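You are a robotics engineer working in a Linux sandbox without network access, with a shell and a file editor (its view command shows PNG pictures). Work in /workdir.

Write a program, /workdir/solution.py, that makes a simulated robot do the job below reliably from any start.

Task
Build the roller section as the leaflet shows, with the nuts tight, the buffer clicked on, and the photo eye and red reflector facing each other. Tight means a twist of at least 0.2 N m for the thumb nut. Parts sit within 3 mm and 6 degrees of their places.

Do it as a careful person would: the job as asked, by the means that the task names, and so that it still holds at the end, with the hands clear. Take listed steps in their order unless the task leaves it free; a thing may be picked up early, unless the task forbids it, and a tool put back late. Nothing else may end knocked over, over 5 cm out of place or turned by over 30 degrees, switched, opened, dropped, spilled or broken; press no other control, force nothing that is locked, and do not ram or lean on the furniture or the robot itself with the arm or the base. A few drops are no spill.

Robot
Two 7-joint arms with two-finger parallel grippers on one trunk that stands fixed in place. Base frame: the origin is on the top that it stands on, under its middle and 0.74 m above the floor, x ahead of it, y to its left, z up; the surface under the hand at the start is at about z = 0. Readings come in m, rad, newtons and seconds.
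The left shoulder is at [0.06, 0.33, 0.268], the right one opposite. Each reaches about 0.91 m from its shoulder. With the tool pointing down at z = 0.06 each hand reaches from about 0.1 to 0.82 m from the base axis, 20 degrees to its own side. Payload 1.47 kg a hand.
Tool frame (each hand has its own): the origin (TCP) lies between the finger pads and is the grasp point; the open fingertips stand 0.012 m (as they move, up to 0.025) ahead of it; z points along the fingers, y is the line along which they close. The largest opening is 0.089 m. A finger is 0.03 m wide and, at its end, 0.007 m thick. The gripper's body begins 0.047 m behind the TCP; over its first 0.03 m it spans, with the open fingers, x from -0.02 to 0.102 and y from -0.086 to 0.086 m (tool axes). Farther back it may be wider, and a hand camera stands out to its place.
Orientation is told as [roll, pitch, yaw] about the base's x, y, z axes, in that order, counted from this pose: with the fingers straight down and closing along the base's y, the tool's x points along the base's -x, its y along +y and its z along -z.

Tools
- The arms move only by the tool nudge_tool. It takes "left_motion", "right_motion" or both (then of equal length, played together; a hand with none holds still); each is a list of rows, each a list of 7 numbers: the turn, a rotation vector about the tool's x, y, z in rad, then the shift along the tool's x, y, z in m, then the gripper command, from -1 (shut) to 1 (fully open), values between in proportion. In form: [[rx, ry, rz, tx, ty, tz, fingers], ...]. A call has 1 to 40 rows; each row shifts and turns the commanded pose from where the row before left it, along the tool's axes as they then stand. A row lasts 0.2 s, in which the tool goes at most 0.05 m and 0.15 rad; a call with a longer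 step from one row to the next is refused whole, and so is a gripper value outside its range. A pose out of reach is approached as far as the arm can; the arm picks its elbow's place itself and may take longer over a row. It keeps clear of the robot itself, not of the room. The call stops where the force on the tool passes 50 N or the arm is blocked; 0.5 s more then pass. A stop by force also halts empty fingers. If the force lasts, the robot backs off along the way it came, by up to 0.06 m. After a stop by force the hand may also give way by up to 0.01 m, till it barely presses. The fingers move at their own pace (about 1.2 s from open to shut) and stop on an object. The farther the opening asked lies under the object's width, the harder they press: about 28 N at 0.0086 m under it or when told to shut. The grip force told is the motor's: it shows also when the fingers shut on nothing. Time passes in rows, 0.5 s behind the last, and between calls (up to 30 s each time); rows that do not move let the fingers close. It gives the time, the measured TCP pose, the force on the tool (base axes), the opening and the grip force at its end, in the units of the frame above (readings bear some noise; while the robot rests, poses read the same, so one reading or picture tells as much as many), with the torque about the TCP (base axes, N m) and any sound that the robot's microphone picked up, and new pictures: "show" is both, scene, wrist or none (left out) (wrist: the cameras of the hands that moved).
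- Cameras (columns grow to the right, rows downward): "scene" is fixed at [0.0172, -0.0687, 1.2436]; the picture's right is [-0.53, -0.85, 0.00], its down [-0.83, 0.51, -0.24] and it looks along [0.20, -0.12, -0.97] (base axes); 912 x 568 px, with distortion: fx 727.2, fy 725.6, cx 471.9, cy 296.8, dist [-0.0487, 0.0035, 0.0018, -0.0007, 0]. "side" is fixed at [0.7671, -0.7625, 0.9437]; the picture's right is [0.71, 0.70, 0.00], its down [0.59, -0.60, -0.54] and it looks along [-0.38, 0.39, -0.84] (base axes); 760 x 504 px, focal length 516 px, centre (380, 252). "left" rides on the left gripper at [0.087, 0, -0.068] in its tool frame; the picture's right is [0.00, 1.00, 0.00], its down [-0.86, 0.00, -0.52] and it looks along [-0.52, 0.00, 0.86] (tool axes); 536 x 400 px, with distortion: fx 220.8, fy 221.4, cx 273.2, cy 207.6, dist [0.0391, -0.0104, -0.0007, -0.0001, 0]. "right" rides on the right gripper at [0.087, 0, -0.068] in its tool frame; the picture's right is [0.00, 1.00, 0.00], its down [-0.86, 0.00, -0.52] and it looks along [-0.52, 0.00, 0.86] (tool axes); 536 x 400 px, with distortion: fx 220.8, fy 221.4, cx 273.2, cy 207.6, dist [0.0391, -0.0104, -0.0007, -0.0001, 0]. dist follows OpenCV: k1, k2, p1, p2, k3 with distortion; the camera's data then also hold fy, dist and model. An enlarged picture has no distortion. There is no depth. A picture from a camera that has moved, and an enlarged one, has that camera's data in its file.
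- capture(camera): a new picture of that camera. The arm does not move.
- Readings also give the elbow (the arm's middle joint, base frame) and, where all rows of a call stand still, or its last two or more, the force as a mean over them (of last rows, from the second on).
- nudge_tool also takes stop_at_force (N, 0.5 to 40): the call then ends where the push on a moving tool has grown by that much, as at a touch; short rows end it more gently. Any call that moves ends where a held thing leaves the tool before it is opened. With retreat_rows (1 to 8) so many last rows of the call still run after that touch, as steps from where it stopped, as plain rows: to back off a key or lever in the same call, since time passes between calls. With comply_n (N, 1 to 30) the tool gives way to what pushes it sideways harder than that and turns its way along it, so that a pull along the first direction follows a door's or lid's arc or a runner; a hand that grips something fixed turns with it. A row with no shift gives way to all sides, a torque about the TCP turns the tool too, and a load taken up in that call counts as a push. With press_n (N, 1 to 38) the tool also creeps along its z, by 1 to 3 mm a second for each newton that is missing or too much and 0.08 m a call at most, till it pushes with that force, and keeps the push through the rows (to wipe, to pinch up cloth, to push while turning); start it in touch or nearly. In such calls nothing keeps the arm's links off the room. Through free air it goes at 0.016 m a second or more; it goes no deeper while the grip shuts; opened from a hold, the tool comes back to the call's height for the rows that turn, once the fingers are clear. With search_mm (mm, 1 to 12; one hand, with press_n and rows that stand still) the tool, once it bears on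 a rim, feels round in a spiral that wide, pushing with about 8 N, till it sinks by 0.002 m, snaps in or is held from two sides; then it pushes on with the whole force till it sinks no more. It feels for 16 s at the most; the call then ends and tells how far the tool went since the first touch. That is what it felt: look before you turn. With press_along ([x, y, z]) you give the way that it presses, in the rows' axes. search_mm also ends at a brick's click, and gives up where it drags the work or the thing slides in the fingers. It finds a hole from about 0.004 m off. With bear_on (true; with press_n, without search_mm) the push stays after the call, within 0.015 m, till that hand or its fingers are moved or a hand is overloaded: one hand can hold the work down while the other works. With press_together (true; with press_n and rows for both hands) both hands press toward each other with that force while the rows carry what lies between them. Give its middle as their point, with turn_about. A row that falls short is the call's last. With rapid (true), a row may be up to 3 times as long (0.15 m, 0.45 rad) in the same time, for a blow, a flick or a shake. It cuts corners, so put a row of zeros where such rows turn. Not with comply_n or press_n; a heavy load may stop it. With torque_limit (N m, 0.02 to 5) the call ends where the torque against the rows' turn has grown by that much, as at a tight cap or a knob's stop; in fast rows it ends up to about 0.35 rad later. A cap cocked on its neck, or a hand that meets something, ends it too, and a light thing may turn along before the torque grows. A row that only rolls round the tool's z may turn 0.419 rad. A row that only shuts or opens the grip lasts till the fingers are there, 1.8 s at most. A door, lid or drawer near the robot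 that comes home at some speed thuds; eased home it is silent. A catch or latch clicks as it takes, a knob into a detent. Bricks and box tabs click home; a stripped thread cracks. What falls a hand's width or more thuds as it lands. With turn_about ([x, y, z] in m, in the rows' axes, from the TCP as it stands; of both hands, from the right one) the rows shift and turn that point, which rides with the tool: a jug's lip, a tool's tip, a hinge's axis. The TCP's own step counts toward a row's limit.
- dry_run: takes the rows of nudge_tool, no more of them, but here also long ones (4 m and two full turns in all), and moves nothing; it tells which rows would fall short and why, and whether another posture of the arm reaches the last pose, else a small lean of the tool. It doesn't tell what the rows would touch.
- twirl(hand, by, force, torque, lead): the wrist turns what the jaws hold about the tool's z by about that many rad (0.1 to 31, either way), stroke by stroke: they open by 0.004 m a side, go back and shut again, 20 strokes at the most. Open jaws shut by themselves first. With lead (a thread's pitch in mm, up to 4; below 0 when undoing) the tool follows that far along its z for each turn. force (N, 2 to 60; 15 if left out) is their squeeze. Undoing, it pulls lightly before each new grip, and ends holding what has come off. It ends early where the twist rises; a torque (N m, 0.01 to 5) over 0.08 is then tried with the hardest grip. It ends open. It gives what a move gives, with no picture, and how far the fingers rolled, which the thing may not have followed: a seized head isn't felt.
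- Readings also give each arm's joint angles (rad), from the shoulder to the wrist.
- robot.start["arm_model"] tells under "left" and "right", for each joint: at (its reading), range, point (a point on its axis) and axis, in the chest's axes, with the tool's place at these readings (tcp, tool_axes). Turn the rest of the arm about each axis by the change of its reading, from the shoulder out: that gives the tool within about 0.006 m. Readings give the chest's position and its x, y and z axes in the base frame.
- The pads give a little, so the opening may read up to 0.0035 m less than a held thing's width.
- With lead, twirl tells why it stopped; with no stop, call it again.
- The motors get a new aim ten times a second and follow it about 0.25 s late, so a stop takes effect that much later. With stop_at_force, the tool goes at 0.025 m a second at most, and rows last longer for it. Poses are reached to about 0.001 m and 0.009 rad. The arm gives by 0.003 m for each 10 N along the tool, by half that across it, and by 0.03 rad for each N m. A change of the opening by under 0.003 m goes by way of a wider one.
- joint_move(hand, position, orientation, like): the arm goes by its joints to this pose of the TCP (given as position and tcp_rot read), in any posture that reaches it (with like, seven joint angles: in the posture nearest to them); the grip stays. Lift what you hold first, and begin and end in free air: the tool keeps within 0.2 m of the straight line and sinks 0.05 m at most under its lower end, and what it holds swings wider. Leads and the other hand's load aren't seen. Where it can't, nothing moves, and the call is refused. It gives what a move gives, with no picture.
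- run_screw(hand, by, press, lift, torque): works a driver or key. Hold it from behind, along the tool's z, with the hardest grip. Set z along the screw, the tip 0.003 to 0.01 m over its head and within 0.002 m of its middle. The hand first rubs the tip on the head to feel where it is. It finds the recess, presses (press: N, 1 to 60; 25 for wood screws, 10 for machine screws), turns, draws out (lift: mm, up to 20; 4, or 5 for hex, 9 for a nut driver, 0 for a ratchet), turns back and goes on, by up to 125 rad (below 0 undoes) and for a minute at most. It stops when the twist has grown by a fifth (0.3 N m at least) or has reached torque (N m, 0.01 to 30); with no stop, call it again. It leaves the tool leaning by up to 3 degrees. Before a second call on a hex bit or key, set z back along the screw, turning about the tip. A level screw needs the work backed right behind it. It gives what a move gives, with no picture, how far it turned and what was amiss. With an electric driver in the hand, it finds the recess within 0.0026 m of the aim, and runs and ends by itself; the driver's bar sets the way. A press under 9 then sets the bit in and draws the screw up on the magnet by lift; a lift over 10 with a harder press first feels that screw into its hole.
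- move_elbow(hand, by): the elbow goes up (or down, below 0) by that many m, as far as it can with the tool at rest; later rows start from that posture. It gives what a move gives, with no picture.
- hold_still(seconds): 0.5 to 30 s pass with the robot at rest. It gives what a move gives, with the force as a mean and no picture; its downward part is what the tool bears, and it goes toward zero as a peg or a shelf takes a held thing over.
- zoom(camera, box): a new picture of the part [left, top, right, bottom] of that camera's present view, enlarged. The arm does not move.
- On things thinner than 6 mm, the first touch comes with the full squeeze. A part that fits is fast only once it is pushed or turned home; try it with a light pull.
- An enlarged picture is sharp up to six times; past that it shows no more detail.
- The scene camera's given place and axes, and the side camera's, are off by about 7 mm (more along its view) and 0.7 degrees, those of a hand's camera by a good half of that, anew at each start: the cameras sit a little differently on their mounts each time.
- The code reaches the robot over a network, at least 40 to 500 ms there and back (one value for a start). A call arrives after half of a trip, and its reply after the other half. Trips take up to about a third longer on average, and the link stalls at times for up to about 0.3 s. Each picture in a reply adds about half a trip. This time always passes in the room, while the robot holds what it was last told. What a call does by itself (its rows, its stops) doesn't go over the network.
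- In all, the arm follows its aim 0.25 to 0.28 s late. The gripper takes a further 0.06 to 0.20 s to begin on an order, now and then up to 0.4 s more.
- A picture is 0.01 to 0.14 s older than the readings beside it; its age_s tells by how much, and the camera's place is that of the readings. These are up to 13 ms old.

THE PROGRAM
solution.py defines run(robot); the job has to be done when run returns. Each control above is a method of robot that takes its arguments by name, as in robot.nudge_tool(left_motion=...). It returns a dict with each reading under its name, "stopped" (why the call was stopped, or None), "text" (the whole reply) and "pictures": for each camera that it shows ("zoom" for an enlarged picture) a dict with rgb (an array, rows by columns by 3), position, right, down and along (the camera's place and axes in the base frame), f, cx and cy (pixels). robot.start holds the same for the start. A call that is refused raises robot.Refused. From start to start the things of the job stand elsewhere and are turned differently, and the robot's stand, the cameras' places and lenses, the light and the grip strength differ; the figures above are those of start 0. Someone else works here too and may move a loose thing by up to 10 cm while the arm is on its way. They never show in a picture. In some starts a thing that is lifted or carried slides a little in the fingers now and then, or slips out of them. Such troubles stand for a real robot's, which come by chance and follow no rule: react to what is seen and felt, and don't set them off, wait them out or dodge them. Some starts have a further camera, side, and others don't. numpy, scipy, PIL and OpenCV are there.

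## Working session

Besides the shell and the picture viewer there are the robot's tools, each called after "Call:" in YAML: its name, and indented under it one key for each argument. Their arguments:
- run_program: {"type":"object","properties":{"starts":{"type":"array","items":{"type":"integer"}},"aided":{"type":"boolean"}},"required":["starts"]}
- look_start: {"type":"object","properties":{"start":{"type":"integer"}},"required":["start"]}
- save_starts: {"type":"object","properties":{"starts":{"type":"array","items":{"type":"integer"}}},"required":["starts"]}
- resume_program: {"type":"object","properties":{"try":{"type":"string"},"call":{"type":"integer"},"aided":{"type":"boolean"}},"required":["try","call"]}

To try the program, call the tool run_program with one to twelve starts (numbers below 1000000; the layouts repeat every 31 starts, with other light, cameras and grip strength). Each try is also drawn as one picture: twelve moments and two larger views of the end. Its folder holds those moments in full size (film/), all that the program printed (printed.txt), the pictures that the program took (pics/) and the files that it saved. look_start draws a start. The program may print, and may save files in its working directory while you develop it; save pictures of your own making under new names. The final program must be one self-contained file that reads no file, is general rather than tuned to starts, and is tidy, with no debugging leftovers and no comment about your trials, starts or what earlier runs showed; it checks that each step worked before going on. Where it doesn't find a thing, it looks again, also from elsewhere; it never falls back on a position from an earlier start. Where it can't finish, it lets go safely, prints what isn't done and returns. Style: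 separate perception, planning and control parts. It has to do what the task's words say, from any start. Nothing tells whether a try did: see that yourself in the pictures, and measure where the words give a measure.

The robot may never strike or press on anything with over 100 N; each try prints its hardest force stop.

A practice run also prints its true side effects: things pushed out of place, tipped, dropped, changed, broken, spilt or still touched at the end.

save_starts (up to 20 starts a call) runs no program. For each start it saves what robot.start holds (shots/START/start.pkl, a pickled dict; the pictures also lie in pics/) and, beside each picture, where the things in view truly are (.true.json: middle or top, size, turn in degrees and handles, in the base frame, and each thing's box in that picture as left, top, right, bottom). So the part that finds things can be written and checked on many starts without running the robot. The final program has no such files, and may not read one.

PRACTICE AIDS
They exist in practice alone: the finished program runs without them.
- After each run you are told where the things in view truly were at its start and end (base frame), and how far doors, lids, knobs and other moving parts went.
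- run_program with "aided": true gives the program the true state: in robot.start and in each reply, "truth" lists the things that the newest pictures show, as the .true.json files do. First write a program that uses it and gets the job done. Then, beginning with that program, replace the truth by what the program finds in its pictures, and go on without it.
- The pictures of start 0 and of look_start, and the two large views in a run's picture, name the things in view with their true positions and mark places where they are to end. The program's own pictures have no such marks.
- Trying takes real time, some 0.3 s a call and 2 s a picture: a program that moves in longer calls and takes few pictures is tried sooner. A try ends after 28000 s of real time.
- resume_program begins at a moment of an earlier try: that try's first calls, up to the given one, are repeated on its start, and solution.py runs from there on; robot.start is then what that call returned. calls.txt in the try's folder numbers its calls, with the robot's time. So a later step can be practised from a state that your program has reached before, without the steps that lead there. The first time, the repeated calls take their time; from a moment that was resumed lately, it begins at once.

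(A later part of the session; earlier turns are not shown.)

```bash
cd /workdir && cat src/60_build.py
```

```text
# ======================================================================================================================
# Control: getting about and looking
# ======================================================================================================================

SURVEYS = (((0.5, 55), (0.5, 5), (0.5, -45), (0.27, -65), (0.27, 0), (0.27, 70)),
           ((0.56, 75), (0.56, 30), (0.56, -20), (0.4, -70), (0.36, -30), (0.36, 35), (0.3, 100)))
PARKED = 0.5, 85


class Impossible(Exception):
    """The job can't be finished."""


class Observer:
    """Moves the working arm about and keeps the scene up to date.

    missing lists the kind and the last position of each part that has left its known place, and doubts the parts that
    a view has lately failed to show."""

    def __init__(self, robot):
        self.link = Link(robot)
        self.arms = {hand: Arm(self.link, hand) for hand in HANDS}
        self.arm, self.scene, self.missing, self.doubts = None, None, [], []

    def use(self, hand):
        """Makes this the working hand, with the other one out of its way."""
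        if self.arm is not self.arms[hand]:
            self.arm = self.arms[other(hand)]
            self.swing(*PARKED)
            self.arm = self.arms[hand]
        self.limber_up()

    def limber_up(self):
        """Unwinds the working arm if it needs that and is empty."""
        arm = self.arm
        if arm.wound_up and not arm.load:
            self.travel(aloft(arm.hand, PARKED[0], np.clip(OUTWARD[arm.hand] * np.degrees(arm.polar[1]), -20, PARKED[1])))
            arm.unwind()

    def swing(self, reach, bearing):
        """Goes high over the table. An arm that does not get there may be wound up, and tries once more."""
        end = aloft(self.arm.hand, reach, bearing)
        try:
            self.travel(end)
        except Trouble:
            self.limber_up()
            self.travel(end)

    def way(self, hand, start, end, opening, grasp=None, absent=None):
        things = self.scene.without(absent) if self.scene else []
        return route(Room(things + self.arms[other(hand)].held), hand, start, to_polar(hand, end), opening, grasp)

    def travel(self, end, opening=None):
        arm = self.arm
        poses = self.way(arm.hand, arm.polar, end, max(arm.opening, opening or 0.0), arm.load)
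        if poses is None:
            raise Trouble(f"there is no clear way for the {arm.hand} arm")
        if opening:
            arm.set_opening(opening, wait=False)
        arm.move(*poses)

    def view_of(self, position, height=SURVEY_HEIGHT, roll=0.0):
        """A view from as nearly above this position as the working arm gets with room to spare."""
        arm, room = self.arm, Room(self.scene.things)
        polar = to_polar(arm.hand, shift(*position[:2], height) @ FINGERS_DOWN)
        polar[[0, 1, 3]] = np.clip(polar[0], 0.27, 0.58 if height > 0.3 else 0.62), np.clip(polar[1], -1.9, 1.9), roll
        for share in np.linspace(0.0, 1.0, 13):
            tool = from_polar(arm.hand, polar + share * ((0.42, 0.0, SURVEY_HEIGHT + 0.04, roll, 0.0, 0.0) - polar))
            if min(room.round_hand(tool, arm.opening)) > 0.018:
                break
        self.travel(tool)
        return arm.look(spot=np.array([*position[:2], 0.02]))

    def views_of(self, position, height, rolls):
        """Views of a position from as many of these sides as can be had, with the hand that gets above it best."""
        reaches = {hand: np.linalg.norm(position[:2] - SHOULDERS[hand][:2]) for hand in HANDS}
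        nearest = min(HANDS, key=reaches.get)
        self.use(self.arm.hand if reaches[self.arm.hand] < 0.62 and reaches[nearest] > 0.3 else nearest)
        views = []
        for roll in sorted(rolls, reverse=bool(self.arm.polar[3] > 0)):
            with contextlib.suppress(Trouble):
                views.append(self.view_of(position, height, roll))
        return views or [self.arm.look()]

    def survey(self, stations):
        """Views of the whole table from both hands."""
        views = []
        for hand in HANDS if self.arm is not self.arms["right"] else HANDS[::-1]:
            self.use(hand)
            for reach, bearing in stations:
                with contextlib.suppress(Trouble):
                    self.swing(reach, bearing)
                views.append(self.arm.look())
        return views

    def plate_views(self, plate):
        """Views of the plate from opposite sides with each hand."""
        views = []
        for hand in (self.arm.hand, other(self.arm.hand)):
            self.use(hand)
            for roll in (1.5, 0.0, -1.5):
                with contextlib.suppress(Trouble):
                    views.append(self.view_of(plate.pose[:3, 3], 0.29 if roll else 0.2, roll))
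        return views

    def get_bearings(self):
        """Finds the plate, calibrates the hands' cameras on it, and takes stock."""
        views = self.survey(SURVEYS[0])
        for arm in self.arms.values():
            balance(arm.camera, [view for view in views if view.camera is arm.camera])
        plate = find_plate(views)
        if plate is None:
            views += self.survey(SURVEYS[1])
            plate = find_plate(views)
        if plate is None:
            raise Impossible("the bed plate was not found")
        calibrate([plate], views, loose=True)
        self.scene = Scene(plate, views)
        views += self.plate_views(plate)
        calibrate([plate], views, loose=True)
        self.scene.take_stock(views)
        marks = [thing for thing in self.scene.loose if thing.score > 0.6 and thing.kind in (*LONG_PARTS, STOP)]
        calibrate([plate] + marks, views)
        if any(self.scene.lacking(kind) for kind in PARTS):
            self.scene.add_parts(self.survey(SURVEYS[1]), PARTS)

    def forget(self, thing):
        if thing in self.scene.loose:
            self.scene.loose.remove(thing)
            self.missing.append((thing.kind, thing.pose[:3, 3]))

    def doubt(self, thing):
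        """Has a part looked for anew, unless that was done before and it was found as it was. Tells which."""
        if any(map(thing.resembles, self.doubts)):
            return False
        self.doubts.append(thing)
        self.forget(thing)
        return True

    def refresh(self, views):
        """Checks the loose things in these views. Tells whether none has gone."""
        gone = [thing for thing in self.scene.refresh(views) if self.doubt(thing)]
        for thing in gone:
            print(f"a {thing.kind.name} is not seen where it was")
        return not gone

    def watch_plate(self):
        """Brings the plate's pose up to date from the hover, or from higher up if that fails."""
        arm, scene = self.arm, self.scene
        before, hover = scene.plate.pose, arm.aim
        if not scene.refresh_plate([arm.look(share=0.7)], arm.held):
            for roll in (0.0, 1.5, -1.5):
                if scene.refresh_plate([self.view_of(before[:3, 3], roll=roll)], arm.held, far=True):
                    break
            else:
                raise Trouble("the bed plate was not recognised")
            self.travel(hover)
        if gap(before, scene.plate.pose)[0] > 0.015 or gap(before, scene.plate.pose)[1] > 0.08:
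            raise Trouble("the bed plate has moved")

    def pin_down(self, kind, views, area):
        """Looks in these views for a part that lies any way, and makes sure of it from close by. Tells whether it did."""
        scene = self.scene
        if any(view.frames(view.project(scene.plate.pose[:3, 3])) for view in views):
            scene.refresh_plate(views)
        self.refresh(views)
        for guess in find_anyhow(kind, views, scene.things, area):
            close = self.views_of(guess.pose[:3, 3], 0.27 if kind in LONG_PARTS else 0.17, (-1.4, 0.0, 1.4))
            near = area.around(guess.pose[:3, 3], kind.shape.radius + 0.05)
            found = find_anyhow(kind, close, scene.things, near, [guess])
            print("  found", kind.name, [(round(t.score, 2), t.askew, np.round(t.pose[:3, 3] / MM).tolist(), np.round(t.pose[2, :3], 2).tolist()) for t in [guess] + found[:1]])
            if found and (found[0].score > 0.45 or (guess.score > SURE and guess.resembles(found[0]))):
                scene.loose.append(found[0])
                return True
        return False

    def seek(self, kind, position):
        """Looks for a lacking part round the position where it was last, if there is one, and then everywhere else."""
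        table = self.scene.table
        if position is not None:
            views = self.views_of(position, SURVEY_HEIGHT, (-1.6, 0.0, 1.6))
            if self.pin_down(kind, views, table.around(position, 0.22 + kind.shape.radius)):
                return
        for stations in (SURVEYS[0], None, SURVEYS[1]):
            if self.pin_down(kind, self.survey(stations) if stations else self.plate_views(self.scene.plate), table):
                return

    def find_missing(self):
        while self.missing:
            kind, position = self.missing[0]
            if self.scene.lacking(kind) > 0:
                self.seek(kind, position)
            self.missing.pop(0)


# ======================================================================================================================
# Control: the job
# ======================================================================================================================

ATTEMPTS = 22
NUT_TORQUE = 0.35
AIMS = ((0, 0, 0), (0, 0, 0), (2, 0, 0), (-2, 0, 0), (0, 2, 0), (0, -2, 0), (0, 0, 0.012), (0, 0, -0.012))


@dataclass
class Tally:
    """The accesses that went wrong in a step, how often no way was left, how often the buffer went home without a click,
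    and how far the nut has been run down."""
    setbacks: list = field(default_factory=list)
    dead_ends: int = 0
    silences: int = 0
    turned: float = 0.0


class Builder(Observer):
    """Builds the parts in, one at a time.

    transfer is the latest one, and tally what has been learnt in the present step."""

    def __init__(self, robot):
        super().__init__(robot)
        self.transfer, self.tally, self.done, self.turn_overs = None, Tally(), [], 0

    def enter(self, access, tool, distance):
        """Goes from the hover to this distance before a pose."""
        self.arm.inside = access
        self.arm.move(access.before(tool, distance))

    def withdraw(self):
        """Goes back to the hover, the way it came. A held part is first lifted straight up."""
        arm = self.arm
        access, here = arm.inside, pose_of(arm.pose[:3, 3], arm.aim[:3, :3])
        rise = min(NEAR, max(0.0, access.hover[2, 3] - here[2, 3]))
        freed = shift(z=min(rise, 0.01 * bool(arm.load))) @ here
        arm.move(freed, access.before(freed, rise), pose_of(access.hover[:3, 3], here[:3, :3]))
        arm.inside = None

    def let_go(self):
        self.arm.set_opening(self.arm.inside.opening)
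        self.arm.load = None
        self.withdraw()

    def check_load(self):
        """Makes sure that the part is still held, and notes if it has slid or turned between the pads."""
        arm, grasp = self.arm, self.arm.load
        if not arm.holding:
            raise Trouble(f"the {grasp.kind.name} has slipped out of the fingers")
        across, forward, pitch = slip_in_hand(grasp.kind, arm.held[0].pose, arm.look(arm.held[0]))
        part = inverse(grasp.hold)
        grasp.hold = inverse(pose_of(part[:3, 3] + (across, 0.0, forward), (turn(y=pitch) @ part)[:3, :3]))
        grasp.sag += max(forward, 0.0)

    def is_fresh(self, *accesses):
        return not any(access.resembles(setback) for access in accesses for setback in self.tally.setbacks)

    def choose(self, step):
        """The best transfer that has not gone wrong before and that the robot confirms to be in reach."""
        planner = Planner(self.scene, step, self.arm.hand)
        for transfers in (planner.transfers(), planner.shoves()):
            for transfer in itertools.islice((each for each in transfers if self.is_fresh(each.pick, each.put)), 120):
                pick, onward = transfer.pick, self.way_on(transfer)
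                if onward:
                    self.use(pick.hand)
                    going = self.way(pick.hand, self.arm.polar, pick.hover, pick.opening)
                    if going and self.arm.reaches(thinned(going) + pick.way_in() + onward):
                        return transfer
        return None

    def way_on(self, transfer):
        """Some of the poses that the hand goes through once it is at the part, or None if there is no clear way."""
        pick, put, grasp = transfer.pick, transfer.put, transfer.grasp
        if transfer.shoved:
            return [*put.way_in()[::-1], put.hover]
        carrying = self.way(pick.hand, to_polar(pick.hand, pick.hover), put.hover, grasp.width, grasp, transfer.thing)
        return carrying and [pick.hover, *thinned(carrying), *put.way_in()]

    def close_in(self, transfer):
        """Brings the open hand near the part, looking on the way. Tells False if things have been moved."""
        arm, thing, pick, planned = self.arm, transfer.thing, transfer.pick, transfer.thing.pose
        self.travel(pick.hover, pick.opening)
        high = arm.look()
        if not self.refresh([high]):
            return False
        if thing.kind is NUT and abs(planned[2, 2]) > 0.999:
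            thing.pose = pose_of(thing.pose[:3, 3], planned[:3, :3])
        distance, angle = gap(planned, thing.pose)
        if distance > 4 * MM or angle > 0.1:
            return False
        self.enter(pick, thing.pose @ transfer.grasp.hold, NEAR)
        if not self.scene.confirm(thing, high, arm.look(thing)) and self.doubt(thing):
            raise Trouble(f"the {thing.kind.name} does not look as expected from close by")
        return True

    def grip(self, grasp, access, tool, tolerance=2.5 * MM):
        """Goes the last of the way to a tool pose and closes the fingers on the part there."""
        arm, name = self.arm, grasp.kind.name
        short = arm.approach(access.before(tool, NEARER), 6)
        if short < 5 * MM:
            arm.settle(access.before(tool, NEARER), np.clip((access.opening - grasp.width) / 6, 0.6 * MM, 1.2 * MM))
            short = arm.approach(tool, 6)
            if grasp.kind in ROLLERS and 3 * MM < short < 0.022:
                short = arm.approach(tool, 16)
        if short > 4 * MM:
            raise Trouble(f"the fingers met something above the {name}")
        arm.set_opening(0.0)
        if not -2.5 * MM - tolerance < arm.opening - grasp.width < tolerance:
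            arm.set_opening(max(access.opening, arm.opening + 6 * MM))
            raise Trouble(f"the fingers did not close on the {name}")
        error = inverse(tool) @ arm.pose
        grasp.hold = grasp.hold @ shift(error[0, 3], 0.0, error[2, 3]) @ turn(y=rotation_vector(error)[1])

    def pick(self, transfer):
        thing = transfer.thing
        try:
            self.grip(transfer.grasp, transfer.pick, thing.pose @ transfer.grasp.hold, (5 if thing.askew else 2.5) * MM)
< truncated lines 318-329 >
...pped where it lies, so it is pushed along")
        if arm.approach(transfer.pick.before(start, NEARER), 6) > 4 * MM or arm.approach(start, 6) > 4 * MM:
            self.forget(thing)
            raise Trouble(f"the fingers met something beside the {thing.kind.name}")
        arm.approach(shift(*way) @ start, 12)
        thing.pose = shift(*(arm.pose - start)[:2, 3]) @ thing.pose
        self.forget(thing)
        arm.inside = transfer.put
        arm.move(shift(*-5 * MM * unit(way)) @ arm.pose)
        self.withdraw()

    def hand_over(self, transfer):
        """Holds the part out for the other hand, which takes it by two other faces."""
        giver, (grasp, take) = self.arm, transfer.taking
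        self.travel(transfer.put.tool)
        self.check_load()
        tool = giver.held[0].pose @ grasp.hold
        self.arm = taker = self.arms[take.hand]
        self.travel(take.hover, take.opening)
        if not giver.holding:
            raise Trouble(f"the {grasp.kind.name} has slipped out of the fingers")
        self.enter(take, tool, NEAR)
        self.grip(grasp, take, tool)
        taker.load, taker.inside = grasp, None
        self.arm, giver.inside = giver, transfer.put
        self.let_go()
        self.use(taker.hand)

    def set_down(self, put, target, sure=False):
        """Lays the held part on the table, which levels a long one that has turned between the pads. Unless it is sure
        to lie as planned, it is then looked at anew."""
        arm, kind = self.arm, self.arm.load.kind
        self.travel(put.hover)
        arm.inside, lowest = put, put.before(put.tool, -6 * MM)
        short = arm.approach(put.before(put.tool, NEAR), 10)
        short = arm.approach(lowest, 4) if short < 5 * MM else short + NEAR
        if short > 0.011 and arm.holding and kind in (*LONG_PARTS, *ROLLERS):
            short, sure = arm.approach(lowest, 10), False
        if short > 0.011 and arm.holding:
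            self.scene.bumps.append(Thing(kind, target))
        if short > 0.03 and arm.holding:
            raise Trouble(f"the {kind.name} met something on its way down")
        thing = Thing(kind, plainest(kind, target))
        self.scene.loose.append(thing)
        if not sure or short > 0.011:
            self.forget(thing)
        self.let_go()

    def build_in(self, step, transfer):
        """Brings the held part into its place and lets go of it. Where it doesn't go in, the aim is varied a little."""
        arm, put = self.arm, transfer.put
        place = inverse(self.scene.plate.pose) @ transfer.target
        self.travel(put.hover)
        for trial, (along, across, yaw) in enumerate(AIMS):
            self.check_load()
            if gap(arm.load.hold, arm.load.planned)[1] > (0.12 if trial and step.kind in LONG_PARTS else 0.3):
                raise Trouble(f"the {step.kind.name} has turned in the fingers")
            self.watch_plate()
            target = self.scene.plate.pose @ place
            goal = target @ flat_pose(along * MM, across * MM, yaw) @ arm.load.hold
            self.enter(put, goal, step.entry + 6 * MM)
            arm.settle(put.before(goal, step.entry + 6 * MM))
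            if self.seat(step, target, patient=trial >= 2) or not arm.holding:
                if step.kind in (SLEEVE, EYE, REFLECTOR) and gap(arm.pose, goal)[1] > 0.03:
                    arm.approach(pose_of(arm.pose[:3, 3], goal[:3, :3]), 10)
                self.scene.built.append(step)
                self.let_go()
                return
            self.withdraw()
            if self.stop_seems_inverted:
                break
        raise Trouble(f"the {step.kind.name} does not go into its place")

    @property
    def stop_seems_inverted(self):
        """The end stop looks the same either way up, but the buffer clicks only onto its top."""
        return self.tally.silences >= 4 and self.turn_overs < 4

    def seat(self, step, target, patient):
        """Lowers the held part, feeling for the way in where it catches. Tells whether it got to its place; a nut only
        goes as far as the start of the thread. A long part that stands on a stud's tip is felt in only if patient."""
        arm, kind, grasp = self.arm, step.kind, self.arm.load
        height = (target @ grasp.hold)[2, 3] + THREAD_LENGTH * (kind is NUT)
        corners = kind.shape.corners
        ends = corners[[corners[:, 0].argmin(), corners[:, 0].argmax()]] * (kind is not NUT)
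        self.link.sounds, slack = "", 1.7 * MM - grasp.sag * (kind is NUT)
        for _ in range(3):
            arm.lower(height - 3 * MM - grasp.sag, 8)
            if kind is BUFFER and "snap" not in self.link.sounds and arm.holding:
                arm.press(28, rows=8)
            elif step.entry > 0.02 and slack < arm.pose[2, 3] - height < 0.01 and arm.holding:
                print("  firmer", kind.name, round((arm.pose[2, 3] - height) / MM, 1))
                arm.lower(height - 3 * MM - grasp.sag, 15)
            above = arm.pose[2, 3] - height
            if kind in LONG_PARTS and above > step.entry - 5 * MM and not patient:
                return False
            if above > slack and arm.holding and "snap" not in self.link.sounds:
                slack = (4.2 if arm.feel_in((3 if kind is NUT else 4) * MM) else 1.7) * MM
            aside = np.linalg.norm((moved(arm.held[0].pose, ends) - moved(target, ends))[:, :2], axis=1).max()
            print("  seat", kind.name, round(above / MM, 1), round((arm.pose[2, 3] - height) / MM, 1), "aside", round(aside / MM, 1), np.round((inverse(arm.pose) @ (arm.held[0].pose - target))[:2, 3] / MM, 1), self.link.sounds)
            if kind is BUFFER and "snap" in self.link.sounds:
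                return True
            if not arm.holding or aside > 6.5 * MM:
                return False
            if kind is BUFFER and above < slack:
                self.tally.silences += 1
                return False
            if kind is not BUFFER and arm.pose[2, 3] - height < slack:
                return True
        return False

    def verify(self, step):
        """Looks whether a part that felt seated is at its place. If it isn't seen there, it is looked for elsewhere."""
        scene = self.scene
        place = scene.plate.pose @ step.place
        if scene.shows_built(step, [self.arm.look(Thing(step.kind, place))]):
            return
        views = self.views_of(place[:3, 3], 0.24, (-1.2, 1.2))
        scene.built.remove(step)
        scene.refresh_plate(views, [Thing(step.kind, place)])
        if not scene.shows_built(step, views):
            known = len(scene.loose_of(step.kind))
            self.missing.append((step.kind, place[:3, 3]))
            self.find_missing()
            parts = scene.loose_of(step.kind)
            there = [thing for thing in parts if scene.is_at(step, thing.pose)]
            if len(parts) > known and not there:
                raise Trouble(f"the {step.kind.name} is not in its place")
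            scene.loose = [thing for thing in scene.loose if thing not in there]
        scene.built.append(step)

    def tighten(self, step):
        """Runs a nut down its stud till it is tight."""
        grasp, ways = Planner(self.scene, step, self.arm.hand).twirlings()
        for way in sorted(ways, key=lambda way: not self.is_fresh(way)):
            self.use(way.hand)
            going = self.way(way.hand, self.arm.polar, way.hover, way.opening)
            if going and self.arm.reaches([*thinned(going), *way.way_in()]):
                break
        else:
            raise Impossible("no way was found to turn the thumb nut")
        self.tally.setbacks.append(way)
        before = self.scene.plate.pose
        self.travel(way.hover, way.opening)
        self.watch_plate()
        goal = self.scene.plate.pose @ inverse(before) @ way.tool
        self.enter(way, goal, NEARER + 0.01)
        self.grip(grasp, way, goal)
        doubted, whole = self.tally.turned > 0, 2 * np.pi * THREAD_LENGTH / THREAD_PITCH
        for _ in range(6):
            angle, stopped = self.arm.twirl(NUT_TORQUE, THREAD_PITCH)
            self.tally.turned += max(angle, 0.1)
            print("  twirl", angle, stopped, round((self.arm.pose[2, 3] - goal[2, 3]) / MM, 1))
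            if "rose to the torque" in stopped and (doubted or self.tally.turned > 0.6 * whole):
                self.withdraw()
                return
            if stopped or self.arm.pose[2, 3] < goal[2, 3] - THREAD_LENGTH - 3 * MM:
                break
        raise Trouble("the thumb nut did not get tight")

    def note_losses(self):
        """Notes if a part has left the fingers. It will lie a little way back from where the hand came to a stop."""
        for arm in self.arms.values():
            if arm.load and not arm.holding:
                back = (self.transfer.thing.pose - arm.pose)[:3, 3] * (1, 1, 0)
                self.missing.append((arm.load.kind, arm.pose[:3, 3] + unit(back) * min(0.1, np.linalg.norm(back))))
                arm.load = None
                arm.set_opening(0.008)

    def recover(self, step):
        """Gets the hands up and empty, and one of them out of the way."""
        arm, idle = self.arm, self.arms[other(self.arm.hand)]
        self.note_losses()
        if arm.inside:
            hover = arm.inside.hover
            if not arm.load:
                arm.set_opening(max(arm.inside.opening, arm.opening))
            with contextlib.suppress(Trouble):
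                self.withdraw()
            self.note_losses()
            arm.inside = None
            arm.move(hover)
        if idle.load:
            self.use(idle.hand)
        elif OUTWARD[idle.hand] * idle.polar[1] < np.radians(PARKED[1] - 20):
            self.arm = idle
            self.use(arm.hand)
        if self.arm.load:
            self.set_down(*self.choose_spot(step))

    def choose_spot(self, step):
        """The way to a spot for the held part, if possible one from which a hand can go on with it."""
        arm, planner = self.arm, Planner(self.scene, step, self.arm.hand)
        grasp = replace(arm.load, hold=arm.load.planned)
        for going_on in (True, False):
            for put, target in itertools.islice(planner.set_downs(arm.hand, grasp, going_on=going_on), 12):
                carrying = self.way(arm.hand, arm.polar, put.hover, arm.opening, arm.load)
                if carrying and self.is_fresh(put) and arm.reaches([*thinned(carrying), *put.way_in()]):
                    self.tally.setbacks.append(put)
                    return put, target
        raise Impossible(f"there is no room to lay the {arm.load.kind.name} down")

    def advance(self, step):
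        """Takes the step's part one transfer further. After that, the oldest setback gets another chance."""
        self.find_missing()
        if not self.scene.loose_of(step.kind):
            self.seek(step.kind, None)
        parts = self.scene.loose_of(step.kind)
        if not parts:
            raise Impossible(f"no {step.kind.name} was found")
        transfer = self.choose(step)
        if transfer is None:
            self.start_afresh(parts)
        self.transfer = transfer
        self.tally.setbacks.append(transfer.pick)
        if not self.close_in(transfer):
            self.tally.setbacks.pop()
            return
        if transfer.shoved:
            self.shove(transfer)
            return
        self.pick(transfer)
        self.tally.setbacks[-1] = transfer.put
        if transfer.final:
            self.build_in(step, transfer)
        elif transfer.taking:
            self.hand_over(transfer)
        else:
            self.set_down(transfer.put, transfer.target, sure=not transfer.thing.askew and transfer.put.tool[2, 2] < -0.99)
        self.tally.setbacks = self.tally.setbacks[1:-1]

    def start_afresh(self, parts):
        """With no way left, those that went wrong get another chance, and else the parts are looked at anew."""
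        if not self.tally.setbacks:
            self.tally.dead_ends += 1
            if self.tally.dead_ends > 2:
                raise Impossible(f"no hand can get at the {parts[0].kind.name}")
            for thing in parts:
                self.forget(thing)
        self.tally.setbacks = []
        raise Trouble(f"no way was found to bring the {parts[0].kind.name} to its place")

    def take_back(self):
        """Counts the end stop as a loose part again, and one that is upside down."""
        step = self.done.pop()
        print(f"{step.name}: the buffer does not click onto it, so it is turned over")
        self.scene.built.remove(step)
        self.scene.loose.append(Thing(step.kind, self.scene.plate.pose @ step.place, inverted=True))
        self.turn_overs += 1

    def carry_out(self, step):
        """Works at a step till it is done, or till the one before it has to be done again."""
        self.tally, self.doubts = Tally(), []
        for _ in range(ATTEMPTS):
            try:
                self.recover(step)
                if self.stop_seems_inverted:
                    self.take_back()
                    return
                if step not in self.scene.built:
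                    self.advance(step)
                if step in self.scene.built:
                    self.verify(step)
                    if step.kind is NUT:
                        self.tighten(step)
                    self.done.append(step)
                    print(f"{step.name}: done")
                    return
            except Trouble as trouble:
                print(f"{step.name}: {trouble}")
                if any(arm.load and not arm.holding for arm in self.arms.values()):
                    self.tally.setbacks = self.tally.setbacks[:-1]
        raise Impossible(f"{step.name} could not be built in")

    def build(self):
        self.get_bearings()
        while len(self.done) < len(STEPS):
            self.carry_out(STEPS[len(self.done)])

    def finish(self):
        """Lays down whatever is still held, on what is under it if there is no better way, and takes the hand clear."""
        if self.scene and len(self.done) < len(STEPS):
            with contextlib.suppress(Impossible, Trouble):
                self.recover(STEPS[len(self.done)])
        try:
            arm = self.arm
            if arm.holding:
                arm.inside = arm.inside or Access(arm.hand, arm.pose, arm.pose, UP, arm.opening + 10 * MM, 0.0)
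                arm.lower(0.0, 4)
                self.let_go()
            self.swing(*PARKED)
        except Trouble as trouble:
            print("The hand could not be put away:", trouble)


def thinned(poses):
    return poses[::-max(3, len(poses) // 12 + 1)][::-1]


def run(robot):
    builder = Builder(robot)
    try:
        builder.build()
    except Exception as reason:
        print(f"Giving up: {reason}. Not done:", ", ".join(step.name for step in STEPS[len(builder.done):]))
    builder.finish()
```

```bash
cd /workdir && cat src/40_plan.py | sed -n 1,300p
```

```text
# ======================================================================================================================
# Planning: reach, clearance, routes, and which hand takes which part where
# ======================================================================================================================

TRAVEL_HEIGHT, LONG_PART_HEIGHT, SURVEY_HEIGHT, LOWEST_HOVER = 0.17, 0.25, 0.36, 0.145
ROW_SHIFT, ROW_TURN = 0.045, 0.14
MOST_ROLL = 2.6
AMPLE = 0.03


def to_polar(hand, tool):
    """The tool's reach, bearing and height about the shoulder, the wrist's roll, and the tool's lean (two numbers)."""
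    offset = tool[:2, 3] - SHOULDERS[hand][:2]
    bearing = np.arctan2(offset[1], offset[0])
    local = turn(z=-bearing) @ tool @ FINGERS_DOWN
    lean = unit(np.cross(UP, local[:3, 2])) * np.arccos(np.clip(local[2, 2], -1.0, 1.0))
    return np.array([np.linalg.norm(offset), bearing, tool[2, 3], wrapped(yaw_of(turn(*-lean) @ local) - np.pi), *lean[:2]])


def from_polar(hand, polar):
    reach, bearing, height, roll, *lean = polar
    outward = flat_pose(*SHOULDERS[hand][:2], bearing, height) @ shift(reach)
    return outward @ turn(*lean) @ turn(z=roll + np.pi) @ FINGERS_DOWN


def aloft(hand, reach, bearing):
    """The tool's pose high over the table at this reach and this bearing (degrees outward) from the shoulder."""
    return from_polar(hand, [reach, OUTWARD[hand] * np.radians(bearing), SURVEY_HEIGHT, 0, 0, 0])


def stretch(hand, tool):
    """How far the wrist is from the shoulder."""
    wrist = tool[:3, 3] - WRIST_BEHIND * tool[:3, 2] - SHOULDERS[hand]
    along = wrist @ tool[:3, 2]
    return float(np.hypot(along, np.linalg.norm(wrist - along * tool[:3, 2]) - WRIST_ASIDE))


def in_reach(hand, tool):
    return 0.15 < stretch(hand, tool) < 0.615


def strain(hand, tool):
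    """A cost for poses near the limits of the arm, infinite beyond them."""
    _, bearing, _, roll, *_ = to_polar(hand, tool)
    if not in_reach(hand, tool) or abs(roll) > MOST_ROLL or abs(bearing) > 2.0:
        return np.inf
    length, to_other = stretch(hand, tool), np.linalg.norm(tool[:2, 3] - SHOULDERS[other(hand)][:2])
    return (0.1 * abs(roll) + 2 * max(0.0, abs(roll) - 2.1) + 15 * max(0.0, length - 0.55, 0.2 - length)
            + 25 * max(0.0, 0.21 - to_other))


def hover_over(hand, tool, kind):
    """Where the hand waits and looks before it goes to this pose, or None if it can't get high enough."""
    hover = tool @ shift(z=-0.1)
    for height in np.arange(LONG_PART_HEIGHT if kind in LONG_PARTS else TRAVEL_HEIGHT, LOWEST_HOVER, -0.02):
        hover[2, 3] = height
        if in_reach(hand, hover):
            return hover
    return None


class Room:
    """The things in the way, as points."""

    def __init__(self, things, shapes=(STAND,)):
        self.points = np.vstack([shape.skin for shape in shapes]
                                + [moved(thing.pose, thing.kind.shape.skin) for thing in things])

    def clearances(self, pose, boxes):
        """How far each of the boxes (lower and upper corners in this pose's axes) is from things and from the table."""
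        middles, halves = boxes.mean(axis=1), (boxes[:, 1] - boxes[:, 0]) / 2
        heights = moved(pose, middles)[:, 2] - halves @ np.abs(pose[2, :3])
        local = moved(inverse(pose), self.points[self.points[:, 2] > heights.min() - AMPLE])
        local = local[((local > boxes[:, 0].min(axis=0) - AMPLE) & (local < boxes[:, 1].max(axis=0) + AMPLE)).all(axis=1)]
        outside = np.maximum(np.abs(local[:, None] - middles) - halves, 0.0)
        return np.sqrt((outside * outside).sum(axis=2).min(axis=0, initial=AMPLE ** 2)), heights

    def round_hand(self, tool, opening):
        """The clearance of the fingers, and that of the rest of the hand."""
        distances, heights = self.clearances(tool, hand_boxes(round(opening / MM)))
        fingers = distances[:FINGER_BOXES].min() if heights[:FINGER_BOXES].min() > 0.9 * MM else 0.0
        return fingers, min(distances[FINGER_BOXES:].min(), heights[FINGER_BOXES:].min())

    def from_hand(self, tool, opening):
        """How far the things are from the hand behind its fingers."""
        return self.clearances(tool, hand_boxes(round(opening / MM))[FINGER_BOXES:])[0].min()

    def round_part(self, kind, pose):
        return np.min(self.clearances(pose, np.array([[kind.shape.low, kind.shape.high]])))

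    def admits(self, kind, pose):
        """Whether a part can get into this pose, even if it brushes against things there."""
        return self.clearances(pose, np.array([[kind.shape.low + 5 * MM, kind.shape.high - 5 * MM]]))[0][0] > 0


STAND_ROOM, SHOULDER_ROOM = Room([]), Room([], [SHOULDER_SWEEP])


def route(room, hand, start, end, opening, load=None):
    """Tool poses between two polar ones along which the hand and its load keep clear, or None."""
    def clearance(tool):
        if not in_reach(hand, tool):
            return 0.0
        spaces = [*room.round_hand(tool, opening)]
        if load:
            spaces += [each.round_part(load.kind, tool @ inverse(load.hold)) for each in (room, SHOULDER_ROOM)]
        return min(spaces)

    ends = [from_polar(hand, polar) for polar in (start, end)]
    at_ends = min(clearance(tool) for tool in ends)
    wanted = np.clip(at_ends - 2 * MM, 3 * MM, 16 * MM)

    def clear(tool):
        space = clearance(tool)
        return space >= wanted or (space >= at_ends and gap(tool, ends[0])[0] < 0.1 and tool[2, 3] > start[2] + 0.02)

    for height, reach, rolls in itertools.product((0.0, 0.23, 0.3, SURVEY_HEIGHT), (None, 0.45, 0.33), range(3)):
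        first, last = start.copy(), end.copy()
        for corner in (first, last):
            corner[0], corner[2] = reach or corner[0], max(corner[2], height)
        middle = (first + last) / 2
        middle[3] = (middle[3], start[3], end[3])[rolls]
        poses = polar_path(hand, [start, first, middle, last, end])
        if all(map(clear, poses[:-1])):
            return poses
    return None


def polar_path(hand, corners):
    """Tool poses a row apart along straight lines in polar coordinates."""
    poses = []
    for a, b in zip(corners, corners[1:]):
        change = b - a
        rows = max(np.linalg.norm([change[0], change[1] * max(a[0], b[0]), change[2]]) / ROW_SHIFT,
                   np.linalg.norm([change[1] + change[3], *change[4:]]) / ROW_TURN)
        count = int(np.ceil(rows * 1.02 - 1e-6))
        poses += [from_polar(hand, a + change * (k + 1) / count) for k in range(count)]
    return poses or [from_polar(hand, corners[-1])]


def upright(kind, pose):
    return plainest(kind, pose)[2, 2] > 0.99


def extent(kind, pose, direction):
    """Where a part in this pose begins and ends along a direction."""
    along = moved(pose, kind.shape.corners) @ direction
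    return along.min(), along.max()


def closing_directions(kind, pose):
    """The directions, not too steep, along which the fingers can close on a part, each with a cost."""
    if abs(pose[2, 2]) > 0.8 and kind.spin >= 4:
        return [((pose @ spin)[:3, 1], 0.0) for spin in spins(kind.spin)]
    return [(way * pose[:3, axis], 0.0 if axis == 1 else 1.0) for axis in range(3) for way in (1, -1)
            if abs(pose[2, axis]) < 0.72 and kind.shape.high[axis] - kind.shape.low[axis] < WIDEST - 4 * MM]


def rests(kind, pose, closing):
    """The attitudes in which a part that is held along this direction can be laid down, each with the turn about that
    direction that it takes."""
    level = unit(closing * (1, 1, 0))
    squared = swinging(closing, level) @ pose_of(rotation=pose[:3, :3])
    axis = squared[:3, np.abs(closing @ pose[:3, :3]).argmin()]
    for tip in wrapped(np.arctan2(np.cross(axis, UP) @ level, axis @ UP), np.pi / 2) + np.array([0, -np.pi / 2, np.pi / 2]):
        rest = turn(*level * tip) @ squared
        if abs(tip) < 1.6 and np.ptp(extent(kind, rest, UP)) < 0.1:
            yield rest, tip


def quarter_turns(kind, pose):
    """How often a part that lies flat must be laid on another face before it stands upright."""
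    return 0 if upright(kind, pose) else 1 if plainest(kind, pose)[2, 2] > -0.5 else 2


@dataclass(eq=False)
class Grasp:
    """A way to hold a part: hold is the tool's pose in the part's axes, planned the same before any slipping, rest the
    attitude in which the part can then be laid down, and sag how far it has slid toward the fingertips."""
    kind: Kind
    hold: np.ndarray
    width: float
    cost: float
    rest: np.ndarray
    sag: float = 0.0

    def __post_init__(self):
        self.planned = self.hold


def grasp_on(kind, pose, closing, rest, lean=0.0, offset=0.0, rise=0.0):
    """The grasp with the fingers closing along this direction and leaning about it, or None if the pads would miss.

    The fingers are drawn back where they would touch the ground, now or when the part is laid down."""
    down = unit(closing[2] * closing - UP)
    axes = pose_of(rotation=np.column_stack([np.cross(closing, down), closing, down])) @ turn(y=lean)
    across, forward = axes[:3, 0], axes[:3, 2]
    near, far = extent(kind, pose, closing)
    depth = kind.depth if lean == 0 and upright(kind, pose) else max(kind.depth, 7 * MM)
    tips = pose[:3, 3] + closing * ((near + far) / 2 - pose[:3, 3] @ closing) + depth * forward + offset * across
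    for up in (-down, pose[:3, :3] @ rest[2, :3]):
        lowest = tips @ up - 0.015 * abs(across @ up)
        tips = tips + up * max(0.0, extent(kind, pose, up)[0] + 2 * MM - lowest)
    tool = shift(*(tips - rise * down - tip_reach(far - near) * forward)) @ axes
    points = moved(inverse(tool) @ pose, np.vstack([kind.shape.edge_points, kind.shape.face_points]))
    touched = points[(np.abs(points[:, 0]) < 0.012) & (np.abs(points[:, 1]) > (far - near) / 2 - 0.3 * MM)]
    if tip_reach(far - near) - touched[:, 2].min(initial=np.inf) < 4.5 * MM:
        return None
    return Grasp(kind, inverse(pose) @ tool, far - near, 50 * abs(offset) + 400 * rise, rest)


LEANS = np.radians([0, -15, 15, -28, 30, -35, 45, 55, 62])
QUARTER_TURN_COST = 6.0
FACE_TO_FACE = {NUT: 5 * MM, STOP: 8 * MM}
SHOVING_RISES = (2.5 * MM, 12 * MM, 21 * MM)
LEANING_RISES = {SLEEVE: 13 * MM, EYE: 0.0, REFLECTOR: 0.0}


def plain_grasps(thing, rise=0.0):
    """The grasps from straight above on a part that lies flat."""
    for closing, cost in closing_directions(thing.kind, thing.pose):
        for offset in thing.kind.offsets if abs(closing @ thing.pose[:3, 0]) < 0.5 else (0.0,):
            grasp = grasp_on(thing.kind, thing.pose, closing, pose_of(rotation=thing.pose[:3, :3]), 0.0, offset, rise)
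            if grasp:
                grasp.cost += cost
                yield grasp


def final_grasps(thing):
    """The grasps by which an upright part can be built in. At a post the hand may have to lean back, so that its camera
    clears the leaflet."""
    yield from plain_grasps(thing)
    kind, rest = thing.kind, pose_of(rotation=thing.pose[:3, :3])
    for closing, cost in closing_directions(kind, thing.pose) if kind in LEANING_RISES else ():
        grasp = grasp_on(kind, thing.pose, closing, rest, 0.2, 3 * MM, LEANING_RISES[kind])
        if grasp:
            yield replace(grasp, cost=cost + 1.5)


def giving_grasps(thing):
    """For a part that one hand can't turn upright, the grasps that leave the other hand room to take it over:
    a long part is held off its middle, an inverted one by its upper half, and a nut that lies on its head by its collar."""
    if thing.inverted:
        return [grasp for grasp in plain_grasps(thing, FACE_TO_FACE[thing.kind]) if grasp.width < WIDEST / 2]
    if thing.kind in LONG_PARTS:
        return [grasp for grasp in plain_grasps(thing) if abs(grasp.hold[0, 3]) > LONG_OFFSETS[-2] - MM]
    if thing.kind is NUT and thing.pose[2, 2] < -0.99:
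        return [Grasp(NUT, spin @ shift(z=-3.2 * MM - tip_reach(COLLAR)), COLLAR, 0.0, pose_of(rotation=thing.pose[:3, :3]))
                for spin in spins(NUT.spin)]
    return []


def all_grasps(thing, cramped):
    """The grasps by which a part can be laid elsewhere, the cheapest first; the quarter turns still needed after it count
    toward the cost. With cramped, those that take hold of it further from its middle."""
    kind, pose, grasps = thing.kind, thing.pose, []
    for closing, cost in closing_directions(kind, pose):
        offsets = kind.offsets if abs(closing @ pose[:3, 0]) < 0.5 else (0.0,)
        places = [(offset, 0.0) for offset in offsets]
        if cramped:
            further = max(offsets) * 1.4 + 6 * MM
            places = list(itertools.product((*offsets[:3], further, -further), (0.0, 3.5 * MM, 7 * MM, 12 * MM)))
        for rest, tip in rests(kind, pose, closing):
            turns = quarter_turns(kind, rest)
            if not thing.askew and abs(tip) > 0.1 and turns >= quarter_turns(kind, pose):
                continue
            for lean, (offset, rise) in itertools.product(LEANS, places):
                within = LEANS.min() - 0.01 < lean + tip < LEANS.max() + 0.01
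                grasp = within and grasp_on(kind, pose, closing, rest, lean, offset, rise)
                if grasp:
                    grasp.cost += cost + 3 * max(abs(lean), abs(lean + tip)) + QUARTER_TURN_COST * turns
                    grasps.append(grasp)
    return sorted(grasps, key=lambda grasp: grasp.cost)


def shoving_grasps(thing, direction):
    """The poses of the shut fingers just behind a part that is to be pushed in this direction, the cheapest first.
    They may lean, and stay above low neighbours."""
    kind, pose, sideways = thing.kind, thing.pose, np.cross(UP, direction)
    behind = pose[:3, 3] + direction * (extent(kind, pose, direction)[0] - 5 * MM - pose[:3, 3] @ direction)
    behind[2], top = extent(kind, pose, UP)
    leans = [np.zeros(3)] + [angle * spin[:3, :3] @ direction for angle in (0.35, 0.6) for spin in spins(8)]
    grasps = []
    for lean, aside, rise, spin in itertools.product(leans, (0.0, 5 * MM, -5 * MM), SHOVING_RISES, spins(4)):
        axes = turn(*lean) @ turn(z=np.arctan2(direction[1], direction[0])) @ spin @ FINGERS_DOWN
        ahead, below = np.abs([direction, UP] @ axes[:3, :2]) @ (15 * MM, 12 * MM)
        tips = behind - ahead * direction + (below + rise) * UP + aside * sideways
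        if tips[2] < top - 4 * MM:
            hold = inverse(pose) @ shift(*tips) @ axes @ shift(z=-tip_reach(0.0))
            grasps.append(Grasp(kind, hold, 0.0, 3 * np.linalg.norm(lean) + 60 * abs(aside) + 40 * rise, np.eye(4)))
    return sorted(grasps, key=lambda grasp: grasp.cost)


@dataclass(eq=False)
class Access:
    """How a hand gets to a tool pose: from which hover and direction, and how wide its open fingers are there."""
    hand: str
    tool: np.ndarray
```

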